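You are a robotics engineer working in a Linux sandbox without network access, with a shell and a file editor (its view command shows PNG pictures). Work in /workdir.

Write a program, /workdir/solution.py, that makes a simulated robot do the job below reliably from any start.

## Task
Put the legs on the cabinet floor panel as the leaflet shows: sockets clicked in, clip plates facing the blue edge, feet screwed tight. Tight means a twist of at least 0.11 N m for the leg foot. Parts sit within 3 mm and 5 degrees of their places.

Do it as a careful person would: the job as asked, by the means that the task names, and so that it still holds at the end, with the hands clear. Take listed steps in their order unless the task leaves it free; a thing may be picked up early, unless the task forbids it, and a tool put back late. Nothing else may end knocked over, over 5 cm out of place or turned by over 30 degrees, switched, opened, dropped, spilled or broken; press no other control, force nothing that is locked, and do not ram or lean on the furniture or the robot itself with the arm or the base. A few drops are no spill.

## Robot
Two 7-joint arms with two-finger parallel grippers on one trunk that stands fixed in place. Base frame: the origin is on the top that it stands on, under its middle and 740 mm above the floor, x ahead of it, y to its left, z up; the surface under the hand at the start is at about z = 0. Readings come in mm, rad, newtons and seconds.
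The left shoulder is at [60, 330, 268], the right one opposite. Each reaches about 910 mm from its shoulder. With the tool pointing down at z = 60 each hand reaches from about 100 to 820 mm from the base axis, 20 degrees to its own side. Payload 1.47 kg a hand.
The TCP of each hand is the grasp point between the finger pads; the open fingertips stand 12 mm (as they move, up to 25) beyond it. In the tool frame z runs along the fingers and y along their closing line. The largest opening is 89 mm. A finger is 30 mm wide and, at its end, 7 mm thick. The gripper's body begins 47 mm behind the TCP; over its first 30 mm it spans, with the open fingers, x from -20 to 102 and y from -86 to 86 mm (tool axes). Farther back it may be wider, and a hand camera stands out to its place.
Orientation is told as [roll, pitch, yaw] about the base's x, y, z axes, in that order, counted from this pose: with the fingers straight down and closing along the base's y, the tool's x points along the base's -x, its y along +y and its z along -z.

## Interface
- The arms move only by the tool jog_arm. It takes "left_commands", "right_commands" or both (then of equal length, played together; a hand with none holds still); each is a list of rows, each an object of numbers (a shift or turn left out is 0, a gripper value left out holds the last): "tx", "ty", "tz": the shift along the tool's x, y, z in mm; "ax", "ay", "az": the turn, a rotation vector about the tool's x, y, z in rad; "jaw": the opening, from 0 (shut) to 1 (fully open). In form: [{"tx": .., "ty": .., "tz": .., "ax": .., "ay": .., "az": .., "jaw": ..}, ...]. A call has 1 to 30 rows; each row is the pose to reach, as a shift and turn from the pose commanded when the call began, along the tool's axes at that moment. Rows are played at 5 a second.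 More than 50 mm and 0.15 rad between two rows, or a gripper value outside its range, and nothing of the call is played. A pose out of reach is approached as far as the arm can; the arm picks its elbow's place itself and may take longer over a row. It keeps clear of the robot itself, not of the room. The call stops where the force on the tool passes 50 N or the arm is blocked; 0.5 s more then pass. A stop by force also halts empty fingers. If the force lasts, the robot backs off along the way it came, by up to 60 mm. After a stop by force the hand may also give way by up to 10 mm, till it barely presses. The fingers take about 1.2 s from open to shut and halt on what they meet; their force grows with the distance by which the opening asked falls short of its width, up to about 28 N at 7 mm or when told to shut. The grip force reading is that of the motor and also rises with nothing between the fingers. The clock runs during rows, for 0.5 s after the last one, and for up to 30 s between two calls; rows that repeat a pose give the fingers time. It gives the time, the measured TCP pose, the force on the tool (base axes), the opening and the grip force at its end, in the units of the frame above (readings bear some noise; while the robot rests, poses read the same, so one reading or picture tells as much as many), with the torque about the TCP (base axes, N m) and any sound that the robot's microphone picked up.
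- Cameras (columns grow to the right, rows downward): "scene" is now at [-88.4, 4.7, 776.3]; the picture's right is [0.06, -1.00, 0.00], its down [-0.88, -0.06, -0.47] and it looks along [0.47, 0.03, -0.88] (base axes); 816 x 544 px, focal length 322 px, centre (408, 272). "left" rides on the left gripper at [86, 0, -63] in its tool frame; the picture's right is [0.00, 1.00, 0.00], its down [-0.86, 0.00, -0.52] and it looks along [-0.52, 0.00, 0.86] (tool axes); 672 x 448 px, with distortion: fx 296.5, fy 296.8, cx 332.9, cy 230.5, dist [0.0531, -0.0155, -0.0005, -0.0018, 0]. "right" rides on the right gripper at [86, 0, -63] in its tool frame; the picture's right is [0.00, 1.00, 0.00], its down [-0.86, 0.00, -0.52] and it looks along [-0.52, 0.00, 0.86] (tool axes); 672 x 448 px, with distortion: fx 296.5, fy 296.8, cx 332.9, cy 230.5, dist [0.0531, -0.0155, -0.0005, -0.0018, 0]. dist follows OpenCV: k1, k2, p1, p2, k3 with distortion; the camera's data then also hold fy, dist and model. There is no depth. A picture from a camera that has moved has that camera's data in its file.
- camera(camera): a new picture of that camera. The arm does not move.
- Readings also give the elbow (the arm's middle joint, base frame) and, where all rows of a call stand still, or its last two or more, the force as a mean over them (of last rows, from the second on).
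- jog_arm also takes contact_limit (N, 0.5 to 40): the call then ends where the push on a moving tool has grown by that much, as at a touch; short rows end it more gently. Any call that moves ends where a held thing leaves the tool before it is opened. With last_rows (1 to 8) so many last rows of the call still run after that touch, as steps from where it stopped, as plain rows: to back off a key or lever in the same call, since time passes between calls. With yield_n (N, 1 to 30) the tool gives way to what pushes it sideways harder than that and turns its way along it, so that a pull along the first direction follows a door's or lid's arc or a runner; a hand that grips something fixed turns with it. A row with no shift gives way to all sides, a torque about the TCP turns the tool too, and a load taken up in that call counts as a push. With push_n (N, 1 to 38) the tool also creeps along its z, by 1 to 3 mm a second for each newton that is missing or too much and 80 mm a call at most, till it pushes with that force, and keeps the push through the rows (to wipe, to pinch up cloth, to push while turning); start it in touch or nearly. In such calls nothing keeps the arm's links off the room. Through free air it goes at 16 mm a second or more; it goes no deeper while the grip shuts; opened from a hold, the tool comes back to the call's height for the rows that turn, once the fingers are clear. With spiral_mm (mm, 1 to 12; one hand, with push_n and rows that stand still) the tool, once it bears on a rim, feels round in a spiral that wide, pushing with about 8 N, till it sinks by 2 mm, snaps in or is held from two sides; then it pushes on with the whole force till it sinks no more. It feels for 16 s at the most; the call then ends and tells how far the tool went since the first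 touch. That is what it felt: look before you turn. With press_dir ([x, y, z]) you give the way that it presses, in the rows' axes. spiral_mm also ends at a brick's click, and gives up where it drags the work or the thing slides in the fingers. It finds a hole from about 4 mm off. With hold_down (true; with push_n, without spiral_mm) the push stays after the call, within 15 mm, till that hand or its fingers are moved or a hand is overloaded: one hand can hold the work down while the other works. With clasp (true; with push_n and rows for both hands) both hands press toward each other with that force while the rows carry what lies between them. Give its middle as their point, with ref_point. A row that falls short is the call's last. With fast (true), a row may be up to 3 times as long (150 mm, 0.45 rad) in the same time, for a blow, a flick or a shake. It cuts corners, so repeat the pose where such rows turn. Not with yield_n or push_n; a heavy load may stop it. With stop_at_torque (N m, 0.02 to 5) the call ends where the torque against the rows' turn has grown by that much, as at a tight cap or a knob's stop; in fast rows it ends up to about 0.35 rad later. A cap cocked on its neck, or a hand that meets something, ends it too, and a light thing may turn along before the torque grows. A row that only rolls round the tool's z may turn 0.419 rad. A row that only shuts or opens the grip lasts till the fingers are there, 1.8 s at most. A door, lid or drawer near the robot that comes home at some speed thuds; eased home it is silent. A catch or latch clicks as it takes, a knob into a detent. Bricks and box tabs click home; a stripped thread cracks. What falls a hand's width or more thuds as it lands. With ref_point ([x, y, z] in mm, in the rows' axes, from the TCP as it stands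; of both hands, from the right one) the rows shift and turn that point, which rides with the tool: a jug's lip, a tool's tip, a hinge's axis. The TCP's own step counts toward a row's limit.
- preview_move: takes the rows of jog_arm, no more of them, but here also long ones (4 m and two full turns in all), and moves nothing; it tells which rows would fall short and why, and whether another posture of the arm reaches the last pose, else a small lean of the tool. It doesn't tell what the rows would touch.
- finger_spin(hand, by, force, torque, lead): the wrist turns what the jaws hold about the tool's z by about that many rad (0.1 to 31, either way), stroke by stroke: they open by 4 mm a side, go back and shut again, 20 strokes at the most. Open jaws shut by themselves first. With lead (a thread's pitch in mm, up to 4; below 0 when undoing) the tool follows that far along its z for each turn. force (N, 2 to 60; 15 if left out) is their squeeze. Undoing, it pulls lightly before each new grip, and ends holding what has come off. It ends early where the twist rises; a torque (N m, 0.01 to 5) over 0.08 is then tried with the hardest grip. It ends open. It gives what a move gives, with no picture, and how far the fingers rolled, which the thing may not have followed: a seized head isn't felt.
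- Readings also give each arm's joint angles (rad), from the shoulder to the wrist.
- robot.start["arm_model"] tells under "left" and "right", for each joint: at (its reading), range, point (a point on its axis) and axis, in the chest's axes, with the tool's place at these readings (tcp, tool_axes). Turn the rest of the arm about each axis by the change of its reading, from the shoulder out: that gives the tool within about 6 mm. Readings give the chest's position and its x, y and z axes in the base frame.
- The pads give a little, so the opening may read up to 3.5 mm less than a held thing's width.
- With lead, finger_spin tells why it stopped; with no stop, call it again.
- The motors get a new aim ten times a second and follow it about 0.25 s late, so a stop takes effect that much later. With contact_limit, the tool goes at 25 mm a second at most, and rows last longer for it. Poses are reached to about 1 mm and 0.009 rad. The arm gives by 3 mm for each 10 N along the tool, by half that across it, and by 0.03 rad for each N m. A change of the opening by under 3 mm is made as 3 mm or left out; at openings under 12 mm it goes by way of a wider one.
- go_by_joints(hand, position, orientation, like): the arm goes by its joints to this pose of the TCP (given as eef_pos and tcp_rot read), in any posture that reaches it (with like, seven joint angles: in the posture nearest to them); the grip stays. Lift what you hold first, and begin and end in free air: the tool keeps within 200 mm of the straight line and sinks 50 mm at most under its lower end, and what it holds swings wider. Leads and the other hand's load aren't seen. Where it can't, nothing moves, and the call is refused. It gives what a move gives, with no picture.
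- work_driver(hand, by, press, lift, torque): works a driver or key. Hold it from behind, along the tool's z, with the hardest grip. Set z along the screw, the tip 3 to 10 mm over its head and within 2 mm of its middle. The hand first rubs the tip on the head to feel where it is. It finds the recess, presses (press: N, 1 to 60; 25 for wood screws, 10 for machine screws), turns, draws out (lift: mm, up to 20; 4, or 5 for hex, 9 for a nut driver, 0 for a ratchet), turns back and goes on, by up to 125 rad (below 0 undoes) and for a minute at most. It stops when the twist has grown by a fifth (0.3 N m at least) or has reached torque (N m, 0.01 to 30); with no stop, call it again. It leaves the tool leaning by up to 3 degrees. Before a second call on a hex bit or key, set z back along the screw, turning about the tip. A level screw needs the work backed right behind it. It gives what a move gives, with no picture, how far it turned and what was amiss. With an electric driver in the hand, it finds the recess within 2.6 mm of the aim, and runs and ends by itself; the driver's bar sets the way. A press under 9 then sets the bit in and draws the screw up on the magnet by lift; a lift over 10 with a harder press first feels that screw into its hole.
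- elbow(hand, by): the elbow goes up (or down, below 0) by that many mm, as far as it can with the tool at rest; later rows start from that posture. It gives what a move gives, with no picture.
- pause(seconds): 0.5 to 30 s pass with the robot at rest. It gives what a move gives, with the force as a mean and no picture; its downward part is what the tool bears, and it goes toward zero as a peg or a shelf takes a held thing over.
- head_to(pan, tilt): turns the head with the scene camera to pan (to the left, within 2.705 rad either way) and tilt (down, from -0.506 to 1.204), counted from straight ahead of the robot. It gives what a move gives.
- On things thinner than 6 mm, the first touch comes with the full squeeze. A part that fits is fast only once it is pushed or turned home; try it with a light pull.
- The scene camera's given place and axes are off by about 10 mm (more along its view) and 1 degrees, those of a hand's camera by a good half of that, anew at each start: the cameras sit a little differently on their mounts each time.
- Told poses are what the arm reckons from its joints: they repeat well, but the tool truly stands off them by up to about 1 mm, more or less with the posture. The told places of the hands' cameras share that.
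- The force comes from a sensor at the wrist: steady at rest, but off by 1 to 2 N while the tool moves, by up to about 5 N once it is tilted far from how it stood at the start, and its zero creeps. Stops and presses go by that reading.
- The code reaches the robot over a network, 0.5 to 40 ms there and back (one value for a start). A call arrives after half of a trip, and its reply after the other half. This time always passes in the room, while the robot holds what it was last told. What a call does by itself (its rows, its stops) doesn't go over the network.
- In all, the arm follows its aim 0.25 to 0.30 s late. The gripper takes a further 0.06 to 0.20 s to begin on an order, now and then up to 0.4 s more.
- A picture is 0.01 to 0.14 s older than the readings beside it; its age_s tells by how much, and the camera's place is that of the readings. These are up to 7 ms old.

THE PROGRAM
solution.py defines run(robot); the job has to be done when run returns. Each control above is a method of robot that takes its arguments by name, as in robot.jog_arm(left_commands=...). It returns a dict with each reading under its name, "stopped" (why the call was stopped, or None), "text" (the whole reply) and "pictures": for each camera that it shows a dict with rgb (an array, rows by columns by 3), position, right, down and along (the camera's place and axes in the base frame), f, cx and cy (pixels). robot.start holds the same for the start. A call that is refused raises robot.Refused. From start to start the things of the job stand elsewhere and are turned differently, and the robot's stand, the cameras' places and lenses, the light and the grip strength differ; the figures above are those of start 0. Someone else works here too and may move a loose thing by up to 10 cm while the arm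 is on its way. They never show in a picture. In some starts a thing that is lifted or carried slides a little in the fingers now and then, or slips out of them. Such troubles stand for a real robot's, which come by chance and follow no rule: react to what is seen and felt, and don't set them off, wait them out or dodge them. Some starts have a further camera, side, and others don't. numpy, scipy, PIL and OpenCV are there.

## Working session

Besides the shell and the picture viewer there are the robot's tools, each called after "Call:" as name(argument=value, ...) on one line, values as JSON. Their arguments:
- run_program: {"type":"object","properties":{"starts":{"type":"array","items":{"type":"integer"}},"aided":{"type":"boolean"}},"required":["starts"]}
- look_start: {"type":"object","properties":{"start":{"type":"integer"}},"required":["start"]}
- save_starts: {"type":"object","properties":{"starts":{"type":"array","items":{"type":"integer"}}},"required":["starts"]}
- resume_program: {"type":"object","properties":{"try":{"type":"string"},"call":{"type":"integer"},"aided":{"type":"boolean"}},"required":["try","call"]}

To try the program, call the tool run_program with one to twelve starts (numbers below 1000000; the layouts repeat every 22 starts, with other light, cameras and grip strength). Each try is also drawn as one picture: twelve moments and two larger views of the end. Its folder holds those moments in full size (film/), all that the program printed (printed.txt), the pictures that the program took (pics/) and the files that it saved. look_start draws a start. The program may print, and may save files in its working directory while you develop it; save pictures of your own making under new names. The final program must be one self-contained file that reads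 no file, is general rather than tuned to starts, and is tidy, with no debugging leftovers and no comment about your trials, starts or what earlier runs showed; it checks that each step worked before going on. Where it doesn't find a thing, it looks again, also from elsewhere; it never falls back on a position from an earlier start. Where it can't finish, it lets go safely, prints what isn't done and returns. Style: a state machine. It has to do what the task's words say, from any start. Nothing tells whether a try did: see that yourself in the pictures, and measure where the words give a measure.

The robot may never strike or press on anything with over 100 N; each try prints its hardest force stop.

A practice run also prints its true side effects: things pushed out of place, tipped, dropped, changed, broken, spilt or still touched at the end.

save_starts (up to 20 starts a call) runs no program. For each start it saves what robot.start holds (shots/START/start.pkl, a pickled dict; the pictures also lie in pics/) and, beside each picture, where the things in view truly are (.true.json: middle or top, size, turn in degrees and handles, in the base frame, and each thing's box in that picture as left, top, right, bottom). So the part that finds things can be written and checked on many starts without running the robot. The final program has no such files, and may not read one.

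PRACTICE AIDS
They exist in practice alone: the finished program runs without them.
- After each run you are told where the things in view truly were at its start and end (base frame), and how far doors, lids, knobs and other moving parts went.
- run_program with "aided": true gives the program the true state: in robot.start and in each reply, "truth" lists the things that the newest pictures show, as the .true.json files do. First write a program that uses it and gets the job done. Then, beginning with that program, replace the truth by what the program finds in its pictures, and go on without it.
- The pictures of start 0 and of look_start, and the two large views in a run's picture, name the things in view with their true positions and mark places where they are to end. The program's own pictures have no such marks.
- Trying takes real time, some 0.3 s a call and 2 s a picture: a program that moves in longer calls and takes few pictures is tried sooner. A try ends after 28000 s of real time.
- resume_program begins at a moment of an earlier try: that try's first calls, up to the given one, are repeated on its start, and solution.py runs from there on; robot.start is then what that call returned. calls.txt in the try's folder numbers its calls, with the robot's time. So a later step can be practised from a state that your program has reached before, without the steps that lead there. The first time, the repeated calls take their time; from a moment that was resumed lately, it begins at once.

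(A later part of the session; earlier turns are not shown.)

Call:
run_program(starts=[484,485,486,487,489,494,495,497,498,500,501,503], aided=false)

```text
start 484: the program ran to its end; ended at 1457 s after 828 calls; force stops 0; side effects: none; picture: runs/048_start484/film.png
truly, at the start (base frame, mm): cabinet leg middle [295.0, 476.0, 52.0], turned -79.0 degrees; toe kick clip middle [551.0, 410.0, 10.0], turned 154.0 degrees; cabinet leg middle [443.0, -160.0, 52.0], turned -157.0 degrees; toe kick clip middle [394.0, -287.0, 10.0], turned 160.0 degrees; cabinet leg middle [418.0, 347.0, 52.0], turned 95.0 degrees; cabinet leg middle [64.0, -204.0, 52.0], turned 142.0 degrees; leg socket middle [432.0, 455.0, 18.0], turned 167.0 degrees; leg foot middle [162.0, 393.0, 19.0], turned 163.0 degrees; leg socket middle [198.0, -167.0, 18.0], turned -1.0 degrees; leg foot middle [236.0, -417.0, 19.0], turned -14.0 degrees; leg socket middle [185.0, 304.0, 18.0], turned 169.0 degrees; leg foot middle [451.0, 577.0, 19.0], turned -92.0 degrees; leg socket middle [549.0, -232.0, 18.0], turned 60.0 degrees; leg foot middle [502.0, -388.0, 19.0], turned -55.0 degrees; leaflet middle [601.0, 108.0, 133.0], turned -90.0 degrees
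truly, at the end (base frame, mm): cabinet leg middle [445.0, 210.0, 78.0], turned 136.0 degrees; toe kick clip middle [269.0, 210.0, 53.0], turned -89.0 degrees; cabinet leg middle [275.0, -70.0, 78.0], turned -31.0 degrees; toe kick clip middle [269.0, -70.0, 53.0], turned -90.0 degrees; cabinet leg middle [275.0, 210.0, 78.0], turned 75.0 degrees; cabinet leg middle [445.0, -70.0, 78.0], turned 176.0 degrees; leg socket middle [275.0, 210.0, 26.0], turned 77.0 degrees; leg foot middle [445.0, 210.0, 125.0], turned -35.0 degrees; leg socket middle [445.0, -70.0, 26.0], turned 87.0 degrees; leg foot middle [445.0, -70.0, 125.0], turned -171.0 degrees; leg socket middle [445.0, 210.0, 26.0], turned 48.0 degrees; leg foot middle [275.0, 210.0, 125.0], turned -169.0 degrees; leg socket middle [275.0, -70.0, 26.0], turned 151.0 degrees; leg foot middle [275.0, -70.0, 125.0], turned 4.0 degrees
All parts are fitted.

start 485: the program ran to its end; ended at 1595 s after 914 calls; force stops 0; side effects: none; picture: runs/048_start485/film.png
truly, at the start (base frame, mm): cabinet leg middle [664.0, 284.0, 52.0], turned 77.0 degrees; toe kick clip middle [346.0, 225.0, 10.0], turned -126.0 degrees; cabinet leg middle [596.0, -390.0, 52.0], turned -171.0 degrees; toe kick clip middle [208.0, -335.0, 10.0], turned 29.0 degrees; cabinet leg middle [434.0, 341.0, 52.0], turned 38.0 degrees; cabinet leg middle [194.0, -201.0, 52.0], turned 124.0 degrees; leg socket middle [416.0, 451.0, 18.0], turned 175.0 degrees; leg foot middle [295.0, 417.0, 19.0], turned 61.0 degrees; leg socket middle [379.0, -520.0, 18.0], turned -82.0 degrees; leg socket middle [173.0, 161.0, 18.0], turned 132.0 degrees; leg foot middle [560.0, 229.0, 19.0], turned 61.0 degrees; leg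 socket middle [307.0, -344.0, 18.0], turned 94.0 degrees; leg foot middle [470.0, -405.0, 19.0], turned 23.0 degrees; leaflet middle [621.0, -69.0, 133.0], turned -94.0 degrees
truly, at the end (base frame, mm): cabinet leg middle [275.0, 110.0, 78.0], turned 40.0 degrees; toe kick clip middle [268.0, -170.0, 53.0], turned -89.0 degrees; cabinet leg middle [275.0, -170.0, 78.0], turned -88.0 degrees; toe kick clip middle [268.0, 110.0, 53.0], turned -90.0 degrees; cabinet leg middle [445.0, 110.0, 78.0], turned -97.0 degrees; cabinet leg middle [445.0, -170.0, 78.0], turned 96.0 degrees; leg socket middle [445.0, 110.0, 26.0], turned 85.0 degrees; leg foot middle [445.0, 110.0, 125.0], turned -75.0 degrees; leg socket middle [445.0, -170.0, 26.0], turned 98.0 degrees; leg foot middle [445.0, -170.0, 125.0], turned -25.0 degrees; leg socket middle [275.0, 110.0, 26.0], turned 42.0 degrees; leg foot middle [275.0, 110.0, 125.0], turned 17.0 degrees; leg socket middle [275.0, -170.0, 26.0], turned 95.0 degrees; leg foot middle [275.0, -170.0, 125.0], turned 81.0 degrees
truly, parts that move: jack handle turns from 0 (shut) to 40 (open) degrees: -0 at the start, -0 to -0 on the way, -0 at the end
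All parts are fitted.

start 486: the program ran to its end; ended at 1751 s after 984 calls; force stops 0; side effects: none; picture: runs/048_start486/film.png
truly, at the start (base frame, mm): cabinet leg middle [345.0, 343.0, 52.0], turned 61.0 degrees; toe kick clip middle [81.0, 164.0, 10.0], turned 157.0 degrees; cabinet leg middle [526.0, -429.0, 52.0], turned 163.0 degrees; toe kick clip middle [130.0, -52.0, 10.0], turned -134.0 degrees; cabinet leg middle [470.0, 431.0, 52.0], turned -172.0 degrees; cabinet leg middle [418.0, -321.0, 52.0], turned -75.0 degrees; leg socket middle [340.0, 435.0, 18.0], turned -13.0 degrees; leg foot middle [427.0, 358.0, 19.0], turned 7.0 degrees; leg socket middle [522.0, -332.0, 18.0], turned -152.0 degrees; leg foot middle [245.0, -376.0, 19.0], turned 176.0 degrees; leg socket middle [571.0, 327.0, 18.0], turned 61.0 degrees; leg foot middle [210.0, 313.0, 19.0], turned 118.0 degrees; leg socket middle [383.0, -236.0, 18.0], turned 180.0 degrees; leg foot middle [198.0, -257.0, 19.0], turned -56.0 degrees; leaflet middle [558.0, 1.0, 133.0], turned -91.0 degrees
truly, at the end (base frame, mm): cabinet leg middle [225.0, 160.0, 78.0], turned -31.0 degrees; toe kick clip middle [219.0, -120.0, 53.0], turned -91.0 degrees; cabinet leg middle [395.0, -120.0, 78.0], turned -92.0 degrees; toe kick clip middle [219.0, 159.0, 53.0], turned -89.0 degrees; cabinet leg middle [395.0, 160.0, 78.0], turned 74.0 degrees; cabinet leg middle [225.0, -120.0, 78.0], turned -64.0 degrees; leg socket middle [395.0, 160.0, 26.0], turned 166.0 degrees; leg foot middle [225.0, 160.0, 125.0], turned -40.0 degrees; leg socket middle [225.0, -120.0, 26.0], turned -62.0 degrees; leg foot middle [225.0, -120.0, 125.0], turned -93.0 degrees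; leg socket middle [225.0, 160.0, 26.0], turned -29.0 degrees; leg foot middle [395.0, 160.0, 125.0], turned -3.0 degrees; leg socket middle [395.0, -120.0, 26.0], turned -90.0 degrees; leg foot middle [395.0, -120.0, 125.0], turned 3.0 degrees
Setback: the clip slipped out of the fingers
Setback: the clip slipped out of the fingers
Setback: the clip slipped out of the fingers
All parts are fitted.

start 487: the program ran to its end; ended at 1479 s after 792 calls; force stops 0; side effects: none; picture: runs/048_start487/film.png
truly, at the start (base frame, mm): cabinet leg middle [447.0, 366.0, 52.0], turned -28.0 degrees; toe kick clip middle [370.0, 448.0, 10.0], turned 100.0 degrees; cabinet leg middle [318.0, -149.0, 53.0], turned 166.0 degrees; toe kick clip middle [378.0, -358.0, 10.0], turned -177.0 degrees; cabinet leg middle [517.0, 434.0, 52.0], turned 148.0 degrees; cabinet leg middle [352.0, -212.0, 52.0], turned 122.0 degrees; leg socket middle [331.0, 348.0, 18.0], turned 80.0 degrees; leg foot middle [195.0, 148.0, 19.0], turned -117.0 degrees; leg socket middle [258.0, -321.0, 18.0], turned 55.0 degrees; leg foot middle [186.0, -115.0, 19.0], turned 81.0 degrees; leg socket middle [492.0, 570.0, 18.0], turned 15.0 degrees; leg foot middle [194.0, 339.0, 19.0], turned 80.0 degrees; leg socket middle [527.0, -189.0, 18.0], turned -175.0 degrees; leg foot middle [169.0, -391.0, 19.0], turned 169.0 degrees; leaflet middle [610.0, 97.0, 133.0], turned -87.0 degrees
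truly, at the end (base frame, mm): cabinet leg middle [275.0, 210.0, 78.0], turned -101.0 degrees; toe kick clip middle [268.0, 210.0, 53.0], turned -88.0 degrees; cabinet leg middle [445.0, -70.0, 78.0], turned -36.0 degrees; toe kick clip middle [268.0, -70.0, 53.0], turned -92.0 degrees; cabinet leg middle [275.0, -70.0, 78.0], turned -176.0 degrees; cabinet leg middle [445.0, 210.0, 78.0], turned 104.0 degrees; leg socket middle [275.0, 210.0, 26.0], turned 81.0 degrees; leg foot middle [445.0, -70.0, 125.0], turned 1.0 degrees; leg socket middle [445.0, -70.0, 26.0], turned -125.0 degrees; leg foot middle [275.0, -70.0, 125.0], turned 138.0 degrees; leg socket middle [445.0, 210.0, 26.0], turned -165.0 degrees; leg foot middle [445.0, 210.0, 125.0], turned -55.0 degrees; leg socket middle [275.0, -70.0, 26.0], turned -84.0 degrees; leg foot middle [275.0, 210.0, 125.0], turned -147.0 degrees
All parts are fitted.

start 489: the program ran to its end; ended at 1491 s after 807 calls; force stops 0; side effects: none; picture: runs/048_start489/film.png
truly, at the start (base frame, mm): cabinet leg middle [195.0, 339.0, 52.0], turned 54.0 degrees; cabinet leg middle [478.0, -230.0, 52.0], turned -157.0 degrees; toe kick clip middle [167.0, -157.0, 10.0], turned 79.0 degrees; cabinet leg middle [367.0, 521.0, 52.0], turned 100.0 degrees; cabinet leg middle [482.0, -305.0, 52.0], turned 124.0 degrees; leg socket middle [90.0, 68.0, 18.0], turned -177.0 degrees; leg foot middle [433.0, 438.0, 19.0], turned 43.0 degrees; leg socket middle [284.0, -183.0, 18.0], turned 139.0 degrees; leg foot middle [266.0, -393.0, 19.0], turned 99.0 degrees; leg socket middle [548.0, 434.0, 18.0], turned 153.0 degrees; leg foot middle [276.0, 418.0, 19.0], turned -46.0 degrees; leg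 socket middle [383.0, -177.0, 18.0], turned 150.0 degrees; leg foot middle [603.0, -178.0, 19.0], turned 133.0 degrees; leaflet middle [574.0, 128.0, 133.0], turned -87.0 degrees
truly, at the end (base frame, mm): cabinet leg middle [395.0, -20.0, 78.0], turned 48.0 degrees; toe kick clip middle [219.0, 260.0, 53.0], turned -90.0 degrees; cabinet leg middle [395.0, 260.0, 78.0], turned 151.0 degrees; toe kick clip middle [219.0, -20.0, 53.0], turned -90.0 degrees; cabinet leg middle [225.0, 260.0, 78.0], turned 2.0 degrees; cabinet leg middle [225.0, -20.0, 78.0], turned 148.0 degrees; leg socket middle [225.0, 260.0, 26.0], turned 94.0 degrees; leg foot middle [395.0, 260.0, 125.0], turned -95.0 degrees; leg socket middle [395.0, -20.0, 26.0], turned -131.0 degrees; leg foot middle [225.0, -20.0, 125.0], turned 172.0 degrees; leg socket middle [395.0, 260.0, 26.0], turned 63.0 degrees; leg foot middle [225.0, 260.0, 125.0], turned -123.0 degrees; leg socket middle [225.0, -20.0, 26.0], turned 150.0 degrees; leg foot middle [395.0, -20.0, 125.0], turned -64.0 degrees
Setback: go_by_joints was refused: it found no way there; nothing moved
All parts are fitted.

start 494: the program ran to its end; ended at 1474 s after 836 calls; force stops 0; side effects: none; picture: runs/048_start494/film.png
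truly, at the start (base frame, mm): cabinet leg middle [479.0, 289.0, 52.0], turned 28.0 degrees; toe kick clip middle [447.0, 419.0, 10.0], turned -119.0 degrees; cabinet leg middle [553.0, -209.0, 52.0], turned -60.0 degrees; toe kick clip middle [200.0, -284.0, 10.0], turned 20.0 degrees; cabinet leg middle [556.0, 350.0, 52.0], turned 142.0 degrees; cabinet leg middle [284.0, -168.0, 52.0], turned -94.0 degrees; leg socket middle [429.0, 551.0, 18.0], turned 109.0 degrees; leg foot middle [636.0, 502.0, 19.0], turned -99.0 degrees; leg socket middle [551.0, -296.0, 18.0], turned -34.0 degrees; leg foot middle [311.0, -293.0, 19.0], turned 96.0 degrees; leg foot middle [285.0, 359.0, 19.0], turned -45.0 degrees; leg socket middle [456.0, -430.0, 18.0], turned -97.0 degrees; leg foot middle [305.0, -410.0, 19.0], turned 20.0 degrees; leaflet middle [629.0, 70.0, 133.0], turned -90.0 degrees
truly, at the end (base frame, mm): cabinet leg middle [445.0, 210.0, 78.0], turned -54.0 degrees; toe kick clip middle [268.0, 210.0, 53.0], turned -90.0 degrees; cabinet leg middle [445.0, -70.0, 78.0], turned 54.0 degrees; toe kick clip middle [268.0, -70.0, 53.0], turned -90.0 degrees; cabinet leg middle [275.0, 210.0, 78.0], turned 107.0 degrees; cabinet leg middle [275.0, -70.0, 78.0], turned -7.0 degrees; leg socket middle [275.0, 210.0, 26.0], turned 19.0 degrees; leg foot middle [445.0, 210.0, 125.0], turned 110.0 degrees; leg socket middle [445.0, -70.0, 26.0], turned 56.0 degrees; leg foot middle [445.0, -70.0, 125.0], turned -161.0 degrees; leg socket middle [445.0, 210.0, 26.0], turned 128.0 degrees; leg foot middle [275.0, 210.0, 125.0], turned -107.0 degrees; leg socket middle [275.0, -70.0, 26.0], turned -5.0 degrees; leg foot middle [275.0, -70.0, 125.0], turned 93.0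 degrees
All parts are fitted.

start 495: the program ran to its end; ended at 1621 s after 873 calls; force stops 0; side effects: none; picture: runs/048_start495/film.png
truly, at the start (base frame, mm): cabinet leg middle [383.0, 615.0, 52.0], turned 101.0 degrees; cabinet leg middle [324.0, -237.0, 52.0], turned -45.0 degrees; toe kick clip middle [55.0, -132.0, 10.0], turned 94.0 degrees; cabinet leg middle [53.0, -204.0, 52.0], turned -85.0 degrees; leg socket middle [292.0, 568.0, 18.0], turned -23.0 degrees; leg foot middle [53.0, 228.0, 19.0], turned -119.0 degrees; leg socket middle [231.0, -320.0, 18.0], turned -106.0 degrees; leg foot middle [144.0, -68.0, 19.0], turned -55.0 degrees; leg socket middle [540.0, 462.0, 18.0], turned -110.0 degrees; leg socket middle [240.0, -168.0, 18.0], turned -82.0 degrees; leg foot middle [411.0, -185.0, 19.0], turned -70.0 degrees; leaflet middle [525.0, 131.0, 133.0], turned -93.0 degrees
truly, at the end (base frame, mm): cabinet leg middle [345.0, 30.0, 78.0], turned 158.0 degrees; toe kick clip middle [168.0, 310.0, 53.0], turned -90.0 degrees; cabinet leg middle [175.0, 30.0, 78.0], turned 8.0 degrees; toe kick clip middle [169.0, 30.0, 53.0], turned -88.0 degrees; cabinet leg middle [345.0, 310.0, 78.0], turned -115.0 degrees; cabinet leg middle [175.0, 310.0, 78.0], turned -106.0 degrees; leg socket middle [345.0, 310.0, 26.0], turned 157.0 degrees; leg foot middle [175.0, 30.0, 125.0], turned 91.0 degrees; leg socket middle [175.0, 310.0, 26.0], turned -104.0 degrees; leg foot middle [345.0, 310.0, 125.0], turned -83.0 degrees; leg socket middle [345.0, 30.0, 26.0], turned -111.0 degrees; leg foot middle [345.0, 30.0, 125.0], turned -74.0 degrees; leg socket middle [175.0, 30.0, 26.0], turned -80.0 degrees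; leg foot middle [175.0, 310.0, 125.0], turned 48.0 degrees
Setback: the fingers met something on their way to the leg
All parts are fitted.

start 497: the program ran to its end; ended at 1677 s after 944 calls; force stops 0; side effects: none; picture: runs/048_start497/film.png
truly, at the start (base frame, mm): cabinet leg middle [154.0, 169.0, 52.0], turned 47.0 degrees; toe kick clip middle [72.0, 194.0, 10.0], turned 161.0 degrees; cabinet leg middle [739.0, -106.0, 52.0], turned 106.0 degrees; toe kick clip middle [541.0, -460.0, 10.0], turned -64.0 degrees; cabinet leg middle [209.0, 125.0, 52.0], turned -176.0 degrees; cabinet leg middle [696.0, -298.0, 52.0], turned -148.0 degrees; leg socket middle [129.0, 24.0, 18.0], turned -1.0 degrees; leg foot middle [-40.0, -94.0, 19.0], turned 46.0 degrees; leg socket middle [483.0, -321.0, 18.0], turned 149.0 degrees; leg foot middle [450.0, -415.0, 19.0], turned -131.0 degrees; leg socket middle [47.0, 81.0, 18.0], turned -47.0 degrees; leg foot middle [95.0, -194.0, 19.0], turned 150.0 degrees; leg socket middle [635.0, -238.0, 18.0], turned 56.0 degrees; leg foot middle [574.0, -565.0, 19.0], turned -65.0 degrees; leaflet middle [524.0, 56.0, 133.0], turned -42.0 degrees
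truly, at the end (base frame, mm): cabinet leg middle [308.0, 39.0, 78.0], turned 10.0 degrees; toe kick clip middle [380.0, -284.0, 53.0], turned -45.0 degrees; cabinet leg middle [506.0, -159.0, 78.0], turned -47.0 degrees; toe kick clip middle [183.0, -86.0, 53.0], turned -46.0 degrees; cabinet leg middle [187.0, -81.0, 78.0], turned 86.0 degrees; cabinet leg middle [385.0, -279.0, 78.0], turned -81.0 degrees; leg socket middle [506.0, -159.0, 26.0], turned 134.0 degrees; leg foot middle [385.0, -279.0, 125.0], turned -106.0 degrees; leg socket middle [308.0, 39.0, 26.0], turned -168.0 degrees; leg foot middle [308.0, 39.0, 125.0], turned 166.0 degrees; leg socket middle [187.0, -81.0, 26.0], turned -92.0 degrees; leg foot middle [506.0, -159.0, 125.0], turned 179.0 degrees; leg socket middle [385.0, -279.0, 26.0], turned 101.0 degrees; leg foot middle [187.0, -81.0, 125.0], turned -52.0 degrees
All parts are fitted.

start 498: the program ran to its end; ended at 540 s after 351 calls; force stops 0; side effects: none; picture: runs/048_start498/film.png
truly, at the start (base frame, mm): cabinet leg middle [39.0, 488.0, 52.0], turned 120.0 degrees; toe kick clip middle [71.0, 216.0, 10.0], turned -94.0 degrees; cabinet leg middle [69.0, -180.0, 52.0], turned 35.0 degrees; toe kick clip middle [124.0, -71.0, 10.0], turned -103.0 degrees; cabinet leg middle [476.0, 481.0, 52.0], turned -159.0 degrees; cabinet leg middle [295.0, -411.0, 52.0], turned 110.0 degrees; leg socket middle [269.0, -140.0, 18.0], turned -60.0 degrees; leg foot middle [386.0, -299.0, 19.0], turned -16.0 degrees; leg socket middle [307.0, 543.0, 18.0], turned -2.0 degrees; leg foot middle [410.0, 377.0, 19.0], turned 150.0 degrees; leg socket middle [435.0, -165.0, 18.0], turned -37.0 degrees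; leg foot middle [186.0, -325.0, 19.0], turned 126.0 degrees; leaflet middle [562.0, 131.0, 133.0], turned -90.0 degrees
truly, at the end (base frame, mm): cabinet leg middle [39.0, 488.0, 52.0], turned 120.0 degrees; toe kick clip middle [71.0, 216.0, 10.0], turned -94.0 degrees; cabinet leg middle [69.0, -180.0, 52.0], turned 35.0 degrees; toe kick clip middle [124.0, -71.0, 10.0], turned -103.0 degrees; cabinet leg middle [476.0, 481.0, 52.0], turned -159.0 degrees; cabinet leg middle [295.0, -411.0, 52.0], turned 110.0 degrees; leg socket middle [39.0, 421.0, 27.0], turned 65.0 degrees; leg foot middle [178.0, 561.0, 19.0], turned -137.0 degrees; leg socket middle [395.0, -20.0, 26.0], turned 29.0 degrees; leg foot middle [386.0, -299.0, 19.0], turned -16.0 degrees; leg socket middle [225.0, 260.0, 26.0], turned -92.0 degrees; leg foot middle [410.0, 377.0, 19.0], turned 150.0 degrees; leg socket middle [225.0, -20.0, 26.0], turned -36.0 degrees; leg foot middle [186.0, -325.0, 19.0], turned 126.0 degrees
Setback: the socket slipped out of the fingers
Not done: socket 3, leg 1, leg 2, leg 3, leg 4, clip 1, clip 2, foot 1, foot 2, foot 3, foot 4

start 500: the program ran to its end; ended at 1523 s after 808 calls; force stops 0; side effects: none; picture: runs/048_start500/film.png
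truly, at the start (base frame, mm): cabinet leg middle [364.0, 602.0, 52.0], turned 92.0 degrees; toe kick clip middle [107.0, 199.0, 10.0], turned 8.0 degrees; cabinet leg middle [386.0, -118.0, 52.0], turned 149.0 degrees; toe kick clip middle [244.0, -111.0, 10.0], turned -70.0 degrees; cabinet leg middle [202.0, 339.0, 52.0], turned 4.0 degrees; cabinet leg middle [209.0, -406.0, 52.0], turned 96.0 degrees; leg socket middle [185.0, 626.0, 18.0], turned 114.0 degrees; leg foot middle [121.0, 76.0, 19.0], turned 9.0 degrees; leg socket middle [374.0, -409.0, 18.0], turned -33.0 degrees; leg foot middle [99.0, -205.0, 19.0], turned 137.0 degrees; leg socket middle [109.0, 438.0, 18.0], turned 40.0 degrees; leg foot middle [495.0, 400.0, 19.0], turned -1.0 degrees; leg socket middle [469.0, -222.0, 18.0], turned -23.0 degrees; leg foot middle [312.0, -258.0, 19.0], turned 116.0 degrees; leaflet middle [579.0, 74.0, 133.0], turned -90.0 degrees
truly, at the end (base frame, mm): cabinet leg middle [395.0, 260.0, 78.0], turned -68.0 degrees; toe kick clip middle [218.0, 260.0, 53.0], turned -90.0 degrees; cabinet leg middle [225.0, 260.0, 78.0], turned -142.0 degrees; toe kick clip middle [219.0, -20.0, 53.0], turned -88.0 degrees; cabinet leg middle [225.0, -20.0, 78.0], turned -25.0 degrees; cabinet leg middle [395.0, -20.0, 78.0], turned -126.0 degrees; leg socket middle [395.0, 260.0, 26.0], turned -66.0 degrees; leg foot middle [225.0, -20.0, 125.0], turned 142.0 degrees; leg socket middle [395.0, -20.0, 26.0], turned 56.0 degrees; leg foot middle [395.0, -20.0, 125.0], turned 135.0 degrees; leg socket middle [225.0, 260.0, 26.0], turned -50.0 degrees; leg foot middle [225.0, 260.0, 125.0], turned -63.0 degrees; leg socket middle [225.0, -20.0, 26.0], turned 67.0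 degrees; leg foot middle [395.0, 260.0, 125.0], turned 70.0 degrees
Setback: go_by_joints was refused: it found no way there; nothing moved
All parts are fitted.

start 501: the program ran to its end; ended at 1593 s after 909 calls; force stops 0; side effects: none; picture: runs/048_start501/film.png
truly, at the start (base frame, mm): cabinet leg middle [439.0, 289.0, 52.0], turned 67.0 degrees; toe kick clip middle [272.0, 523.0, 10.0], turned -156.0 degrees; cabinet leg middle [384.0, -302.0, 52.0], turned 61.0 degrees; toe kick clip middle [197.0, -207.0, 10.0], turned 45.0 degrees; cabinet leg middle [346.0, 395.0, 52.0], turned 60.0 degrees; cabinet leg middle [331.0, -237.0, 52.0], turned -81.0 degrees; leg socket middle [169.0, 207.0, 18.0], turned 41.0 degrees; leg foot middle [239.0, 394.0, 19.0], turned 111.0 degrees; leg socket middle [413.0, -392.0, 18.0], turned -50.0 degrees; leg foot middle [551.0, -315.0, 19.0], turned -169.0 degrees; leg socket middle [434.0, 391.0, 18.0], turned 169.0 degrees; leg foot middle [577.0, 563.0, 19.0], turned 150.0 degrees; leg socket middle [542.0, -220.0, 18.0], turned -62.0 degrees; leg foot middle [183.0, -382.0, 19.0], turned -38.0 degrees; leaflet middle [600.0, 54.0, 133.0], turned -90.0 degrees
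truly, at the end (base frame, mm): cabinet leg middle [275.0, -70.0, 78.0], turned 128.0 degrees; toe kick clip middle [268.0, 210.0, 53.0], turned -91.0 degrees; cabinet leg middle [445.0, -70.0, 78.0], turned 116.0 degrees; toe kick clip middle [268.0, -70.0, 53.0], turned -90.0 degrees; cabinet leg middle [275.0, 210.0, 78.0], turned -13.0 degrees; cabinet leg middle [445.0, 210.0, 78.0], turned -125.0 degrees; leg socket middle [445.0, 210.0, 26.0], turned 57.0 degrees; leg foot middle [445.0, 210.0, 125.0], turned -85.0 degrees; leg socket middle [275.0, -70.0, 26.0], turned 40.0 degrees; leg foot middle [275.0, -70.0, 125.0], turned -110.0 degrees; leg socket middle [275.0, 210.0, 26.0], turned 79.0 degrees; leg foot middle [275.0, 210.0, 125.0], turned 74.0 degrees; leg socket middle [445.0, -70.0, 26.0], turned 118.0 degrees; leg foot middle [445.0, -70.0, 125.0], turned 140.0 degrees
All parts are fitted.

start 503: the program ran to its end; ended at 1462 s after 849 calls; force stops 0; side effects: none; picture: runs/048_start503/film.png
truly, at the start (base frame, mm): cabinet leg middle [347.0, 328.0, 52.0], turned -114.0 degrees; toe kick clip middle [64.0, 223.0, 10.0], turned -76.0 degrees; cabinet leg middle [263.0, -151.0, 52.0], turned 163.0 degrees; toe kick clip middle [181.0, -301.0, 10.0], turned 0.0 degrees; cabinet leg middle [571.0, 420.0, 52.0], turned 147.0 degrees; cabinet leg middle [453.0, -342.0, 52.0], turned -79.0 degrees; leg socket middle [154.0, 51.0, 18.0], turned 11.0 degrees; leg foot middle [239.0, 535.0, 19.0], turned 81.0 degrees; leg socket middle [279.0, -297.0, 18.0], turned -34.0 degrees; leg foot middle [663.0, -222.0, 19.0], turned 160.0 degrees; leg socket middle [403.0, 455.0, 18.0], turned -5.0 degrees; leg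 foot middle [267.0, 447.0, 19.0], turned 6.0 degrees; leg socket middle [84.0, -201.0, 18.0], turned -64.0 degrees; leg foot middle [407.0, -205.0, 19.0], turned 44.0 degrees; leaflet middle [627.0, 62.0, 133.0], turned -91.0 degrees
truly, at the end (base frame, mm): cabinet leg middle [275.0, 210.0, 78.0], turned 173.0 degrees; toe kick clip middle [269.0, 210.0, 53.0], turned -92.0 degrees; cabinet leg middle [445.0, -70.0, 78.0], turned -170.0 degrees; toe kick clip middle [268.0, -70.0, 53.0], turned -91.0 degrees; cabinet leg middle [445.0, 210.0, 78.0], turned -5.0 degrees; cabinet leg middle [275.0, -70.0, 78.0], turned -36.0 degrees; leg socket middle [445.0, -70.0, 26.0], turned 11.0 degrees; leg foot middle [275.0, -70.0, 125.0], turned 80.0 degrees; leg socket middle [275.0, -70.0, 26.0], turned 56.0 degrees; leg foot middle [445.0, -70.0, 125.0], turned -21.0 degrees; leg socket middle [275.0, 210.0, 26.0], turned -95.0 degrees; leg foot middle [275.0, 210.0, 125.0], turned -71.0 degrees; leg socket middle [445.0, 210.0, 26.0], turned 87.0 degrees; leg foot middle [445.0, 210.0, 125.0], turned -13.0 degrees
All parts are fitted.
```

```bash
cd /workdir && md5sum solution.py && cat runs/048_start498/printed.txt && tail -120 runs/048_start498/calls.txt | awk '{printf "%s:%s:%s ", $1,$2,$4}'; echo; ls runs/048_start498/pics | tail -70 | grep png | tr '\n' ' '
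```

```text
7adf525f4ddd2a8ec0d82409eedcaccf  solution.py
Setback: the socket slipped out of the fingers
Not done: socket 3, leg 1, leg 2, leg 3, leg 4, clip 1, clip 2, foot 1, foot 2, foot 3, foot 4
232:368.9:go_by_joints 233:368.9:camera 234:371.2:go_by_joints 235:371.2:camera 236:372.7:go_by_joints 237:372.7:camera 238:374.9:go_by_joints 239:374.9:camera 240:377.7:go_by_joints 241:377.7:camera 242:379.2:go_by_joints 243:379.2:camera 244:380.9:go_by_joints 245:380.9:camera 246:382.4:go_by_joints 247:382.4:camera 248:383.8:go_by_joints 249:383.8:camera 250:386.6:go_by_joints 251:386.6:camera 252:399.1:go_by_joints 253:399.1:camera 254:401.4:go_by_joints 255:401.4:camera 256:402.9:go_by_joints 257:402.9:camera 258:404.3:go_by_joints 259:404.3:camera 260:407.7:go_by_joints 261:407.7:camera 262:408.9:go_by_joints 263:408.9:camera 264:410.4:go_by_joints 265:410.4:camera 266:412.0:go_by_joints 267:412.0:camera 268:413.4:go_by_joints 269:413.4:camera 270:415.9:go_by_joints 271:415.9:camera 272:429.8:go_by_joints 273:429.8:camera 274:431.4:go_by_joints 275:431.4:camera 276:433.7:go_by_joints 277:433.7:camera 278:435.2:go_by_joints 279:435.2:camera 280:438.4:go_by_joints 281:438.4:camera 282:440.6:go_by_joints 283:440.6:camera 284:442.2:go_by_joints 285:442.2:camera 286:443.8:go_by_joints 287:443.8:camera 288:446.0:go_by_joints 289:446.0:camera 290:449.2:go_by_joints 291:449.2:camera 292:462.3:go_by_joints 293:462.3:camera 294:463.9:go_by_joints 295:463.9:camera 296:465.4:go_by_joints 297:465.4:camera 298:466.8:go_by_joints 299:466.8:camera 300:469.8:go_by_joints 301:469.8:camera 302:471.0:go_by_joints 303:471.0:camera 304:473.3:go_by_joints 305:473.3:camera 306:474.9:go_by_joints 307:474.9:camera 308:476.4:go_by_joints 309:476.4:camera 310:479.4:go_by_joints 311:479.4:camera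 312:492.2:go_by_joints 313:492.2:camera 314:494.5:go_by_joints 315:494.5:camera 316:496.2:go_by_joints 317:496.2:camera 318:497.6:go_by_joints 319:497.6:camera 320:500.1:go_by_joints 321:500.2:camera 322:502.3:go_by_joints 323:502.3:camera 324:504.6:go_by_joints 325:504.6:camera 326:506.1:go_by_joints 327:506.1:camera 328:508.3:go_by_joints 329:508.3:camera 330:510.8:go_by_joints 331:510.8:camera 332:522.9:go_by_joints 333:522.9:camera 334:525.2:go_by_joints 335:525.2:camera 336:526.7:go_by_joints 337:526.7:camera 338:528.1:go_by_joints 339:528.1:camera 340:531.2:go_by_joints 341:531.2:camera 342:532.5:go_by_joints 343:532.5:camera 344:534.1:go_by_joints 345:534.1:camera 346:535.7:go_by_joints 347:535.7:camera 348:537.2:go_by_joints 349:537.2:camera 350:540.3:go_by_joints 351:540.3:camera 
319_right.png 321_right.png 323_right.png 325_right.png 327_right.png 330_left.png 332_left.png 334_left.png 336_left.png 338_left.png 340_right.png 342_right.png 344_right.png 346_right.png 348_right.png 351_left.png 353_left.png 355_left.png 357_left.png 359_left.png 361_right.png 363_right.png 365_right.png 367_right.png 369_right.png 372_left.png 374_left.png 376_left.png 378_left.png 380_left.png 382_right.png 384_right.png 386_right.png 388_right.png 390_right.png 
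```

View /workdir/runs/048_start498/film.png

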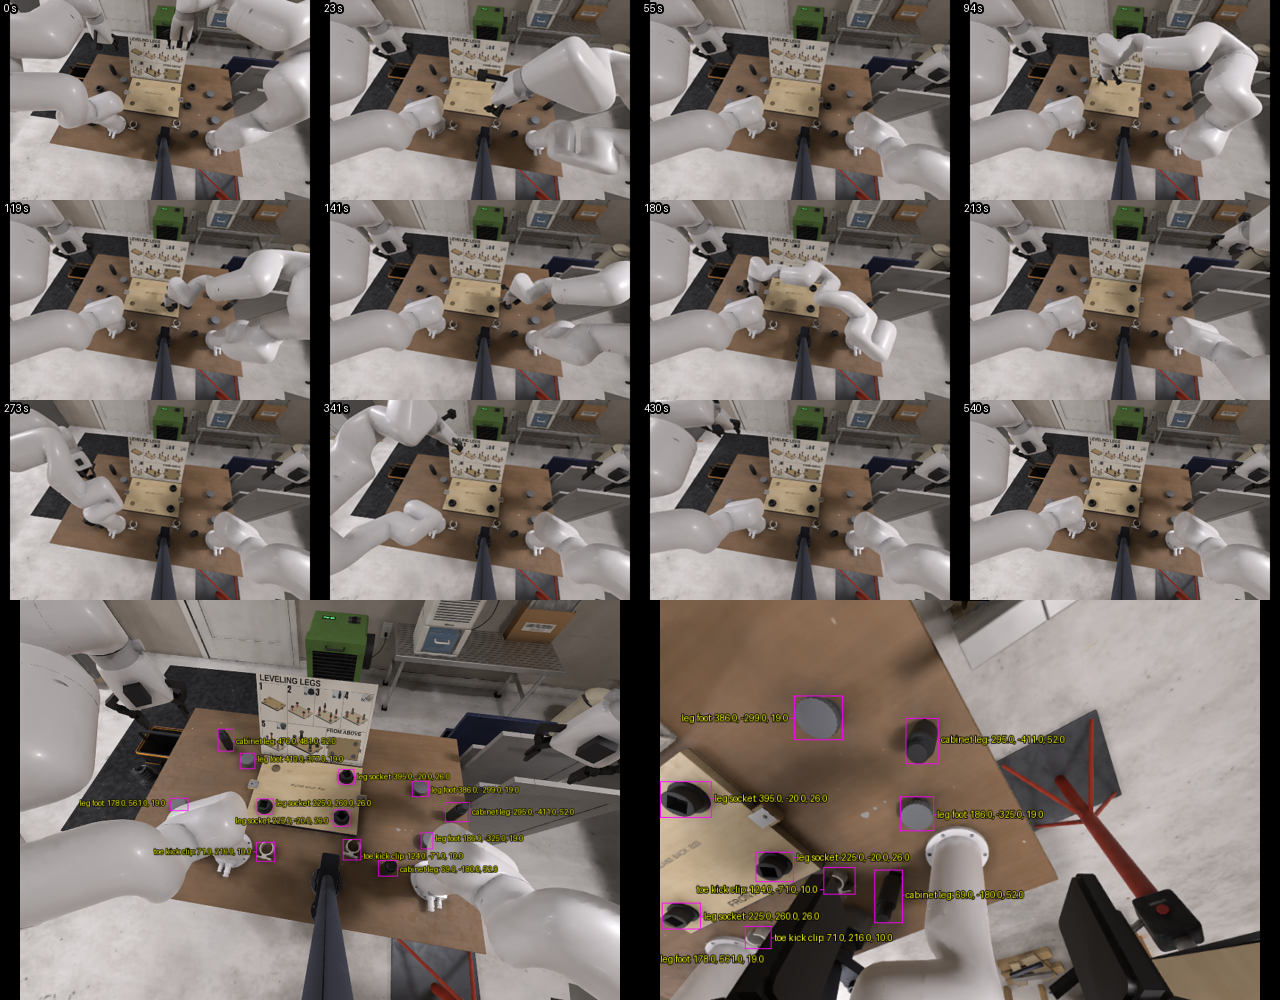

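```bash
cd /workdir && sed -n 150,234p runs/048_start498/calls.txt | awk '{printf "%s:%s:%s ", $1,$2,$4}'; echo; ls runs/048_start498/pics | grep png | tr '\n' ' '; cat dev/debug.py | head -150
```

```text
150:238.5:camera 151:239.5:jog_arm 152:242.1:jog_arm 153:247.2:go_by_joints 154:249.6:go_by_joints 155:249.6:camera 156:259.2:jog_arm 157:261.5:go_by_joints 158:261.5:camera 159:264.9:jog_arm 160:264.9:camera 161:265.0:preview_move 162:265.7:jog_arm 163:266.7:jog_arm 164:267.6:jog_arm 165:269.5:jog_arm 166:271.4:jog_arm 167:273.1:jog_arm 168:273.1:camera 169:274.2:jog_arm 170:276.6:go_by_joints 171:278.1:jog_arm 172:278.1:camera 173:281.6:jog_arm 174:282.6:jog_arm 175:284.5:jog_arm 176:285.6:jog_arm 177:286.5:jog_arm 178:287.4:jog_arm 179:288.4:jog_arm 180:289.3:jog_arm 181:292.9:jog_arm 182:294.0:jog_arm 183:294.8:jog_arm 184:296.9:jog_arm 185:297.8:jog_arm 186:298.7:jog_arm 187:299.9:jog_arm 188:301.2:jog_arm 189:301.2:camera 190:305.7:jog_arm 191:307.9:go_by_joints 192:309.3:go_by_joints 193:309.3:camera 194:310.9:go_by_joints 195:310.9:camera 196:312.6:go_by_joints 197:312.6:camera 198:314.8:go_by_joints 199:314.8:camera 200:318.1:go_by_joints 201:318.1:camera 202:320.3:go_by_joints 203:320.3:camera 204:322.6:go_by_joints 205:322.6:camera 206:324.1:go_by_joints 207:324.1:camera 208:326.2:go_by_joints 209:326.2:camera 210:328.9:go_by_joints 211:328.9:camera 212:338.9:go_by_joints 213:338.9:camera 214:341.1:go_by_joints 215:341.1:camera 216:342.7:go_by_joints 217:342.7:camera 218:344.2:go_by_joints 219:344.2:camera 220:348.1:go_by_joints 221:348.1:camera 222:349.4:go_by_joints 223:349.4:camera 224:350.9:go_by_joints 225:350.9:camera 226:352.4:go_by_joints 227:352.4:camera 228:353.8:go_by_joints 229:353.8:camera 230:356.9:go_by_joints 231:356.9:camera 232:368.9:go_by_joints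 233:368.9:camera 234:371.2:go_by_joints 
000_left.png 000_right.png 000_scene.png 007_left.png 010_left.png 012_left.png 014_left.png 017_left.png 019_right.png 021_right.png 023_right.png 026_right.png 028_right.png 031_left.png 033_left.png 035_left.png 038_left.png 040_left.png 045_right.png 048_right.png 050_right.png 053_right.png 056_right.png 062_right.png 064_right.png 071_right.png 076_right.png 091_right.png 094_right.png 097_right.png 103_right.png 108_right.png 123_right.png 126_right.png 129_right.png 135_right.png 148_left.png 150_left.png 152_left.png 154_left.png 156_left.png 158_right.png 161_right.png 163_right.png 165_right.png 167_right.png 171_left.png 177_left.png 182_left.png 186_left.png 188_left.png 197_left.png 201_left.png 219_left.png 224_left.png 226_left.png 228_left.png 230_left.png 232_left.png 234_right.png 237_right.png 239_right.png 241_right.png 243_right.png 245_left.png 248_left.png 250_left.png 252_left.png 254_left.png 256_right.png 258_right.png 260_right.png 262_right.png 264_right.png 267_left.png 269_left.png 271_left.png 273_left.png 275_left.png 277_right.png 279_right.png 281_right.png 283_right.png 285_right.png 288_left.png 290_left.png 292_left.png 294_left.png 296_left.png 298_right.png 300_right.png 302_right.png 304_right.png 306_right.png 309_left.png 311_left.png 313_left.png 315_left.png 317_left.png 319_right.png 321_right.png 323_right.png 325_right.png 327_right.png 330_left.png 332_left.png 334_left.png 336_left.png 338_left.png 340_right.png 342_right.png 344_right.png 346_right.png 348_right.png 351_left.png 353_left.png 355_left.png 357_left.png 359_left.png 361_right.png 363_right.png 365_right.png 367_right.png 369_right.png 372_left.png 374_left.png 376_left.png 378_left.png 380_left.png 382_right.png 384_right.png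 386_right.png 388_right.png 390_right.png 

# ---- dev only
import pickle, time, traceback
LOG = []
TRUTH = {}
def _r(a, n=1): return np.round(np.asarray(a, float), n).tolist()
def _p(pose): return f"{_r(pose[:3,3])} {_r(turn_vector(pose[:3,:3])/DEG)}"
def _held(pose): 
    R = pose[:3,:3]; return f"{_r(pose[:3,3],2)} ax{_r(R[:2,2]/DEG)} yaw{np.arctan2(R[1,0],R[0,0])/DEG:.1f}"
_print = print
_file = open('debug.txt', 'w')
def dbg(*a): _print(*a, file=_file, flush=True)
def print(*a): _print(*a); dbg('PRINT', *a)
def _wrap(cls, name, after=None, before=None):
    f = getattr(cls, name)
    def g(self, *a, **k):
        if before: before(self, *a, **k)
        r = f(self, *a, **k)
        if after: after(self, r, *a, **k)
        return r
    g.__name__ = name
    setattr(cls, name, g)
_n = [0]
_real_call = Arm.call
def _call(self, control, **k):
    _n[0] += 1
    self.readings['heard'] = None
    try: return _real_call(self, control, **k)
    finally:
        r = self.readings
        opts = {a: b for a, b in k.items() if not a.endswith('commands') and a not in ('hand', 'position', 'orientation', 'like', 'ref_point', 'press_dir')}
        rows = k.get(self.hand + '_commands')
        dbg(f"   {_n[0]} t{r['t']:.0f} {self.hand[0]} {control[:3]}{len(rows) if rows else ''} {' '.join(f'{a[:4]}{b}' for a, b in opts.items())} {_s(self.read('eef_pos'))} {_s(self.read('tcp_rot')/DEG)} F{_s(self.wrench()[:3])} T{_s(self.wrench()[3:],2)} op{self.opening()}", (r.get('stopped') or '')[:110], r.get('heard') or '')
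def _s(a, n=1): return '[' + ' '.join(f'{x:.{n}f}' for x in a) + ']'
Arm.call = _call
def _look(self, v):
    _n[0] += 1
    LOG.append(dict(n=_n[0], hand=self.hand, tool=v.tool, opening=v.opening, mount=self.eye.mount.copy(), gain=self.eye.gain.copy(), state=CUR[0],
                    load=self.load and (self.load.kind.name, self.load.pose.copy()), panel=self.room and self.room.panel,
                    parts=self.room and [(p.kind.name, p.pose.copy(), p.hole, p.score) for p in self.room.parts], standing=self.room and self.room.standing, rim=self.room and self.room.rim))
    dbg(f"   {_n[0]} look")
_wrap(Arm, 'look', _look)
CUR = ['']
def _state(name):
    def before(self):
        CUR[0] = name
        dbg(f"== {name} cpu{time.process_time():.0f}", *( (self.arm.hand, self.part.kind.name, _r(self.part.pose[:3,3]), 'hole', self.hole, f'lean {self.grip.lean/DEG:.0f} room {self.grip.room:.0f} op {self.grip.opening}') if name == 'pick' else ()))
        if name == 'recover' and self.arm: dbg('  joints', self.arm.hand, _r(self.arm.read('joint angles'), 3))
        if name == 'choose': dbg('  loose', [(p.kind.name[0], *_r(p.pose[:2,3], 0), round(float(p.score), 1), *(['?'] * bool(p.doubtful)), *([f't{tilt_of(p.pose)/DEG:.0f}'] * (not stands(p.pose)))) for p in self.room.loose()])
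    _wrap(Job, name, before=before)
for _name in 'survey calibrate_closely choose search inspect pick put_down aim insert click screw let_go check recover finish start_thread trim regrip shove review'.split(): _state(_name)
_ml = Job.measure_load
def _measure_load(self, view):
    before = self.arm.load.pose.copy(); _ml(self, view)
    dbg(f"  load {self.arm.load.kind.name} s{self.arm.load.score:.2f} in tool {_held(self.arm.load.pose)} moved {_p(inverse(before) @ self.arm.load.pose)}")
Job.measure_load = _measure_load
_wrap(Job, 'measure_fitted', lambda self, r, view, motion, part: dbg(f"  fitted {part.kind.name} {part.hole} s{r.score:.2f} off {_p(inverse(motion @ part.pose) @ r.pose)}"))
_rp = refit_panel
def refit_panel(view, panel, near, hidden):
    r = _rp(view, panel, near, hidden); dbg('  panel', _r(apply(r @ inverse(panel), near) - near, 2), round(wrap(yaw_of(r) - yaw_of(panel)) / DEG, 2)); return r
_run = run
def run(robot):
    try: _run(robot)
    except Exception: print(traceback.format_exc())
    finally: pickle.dump(LOG, open('views.pkl', 'wb'))
```

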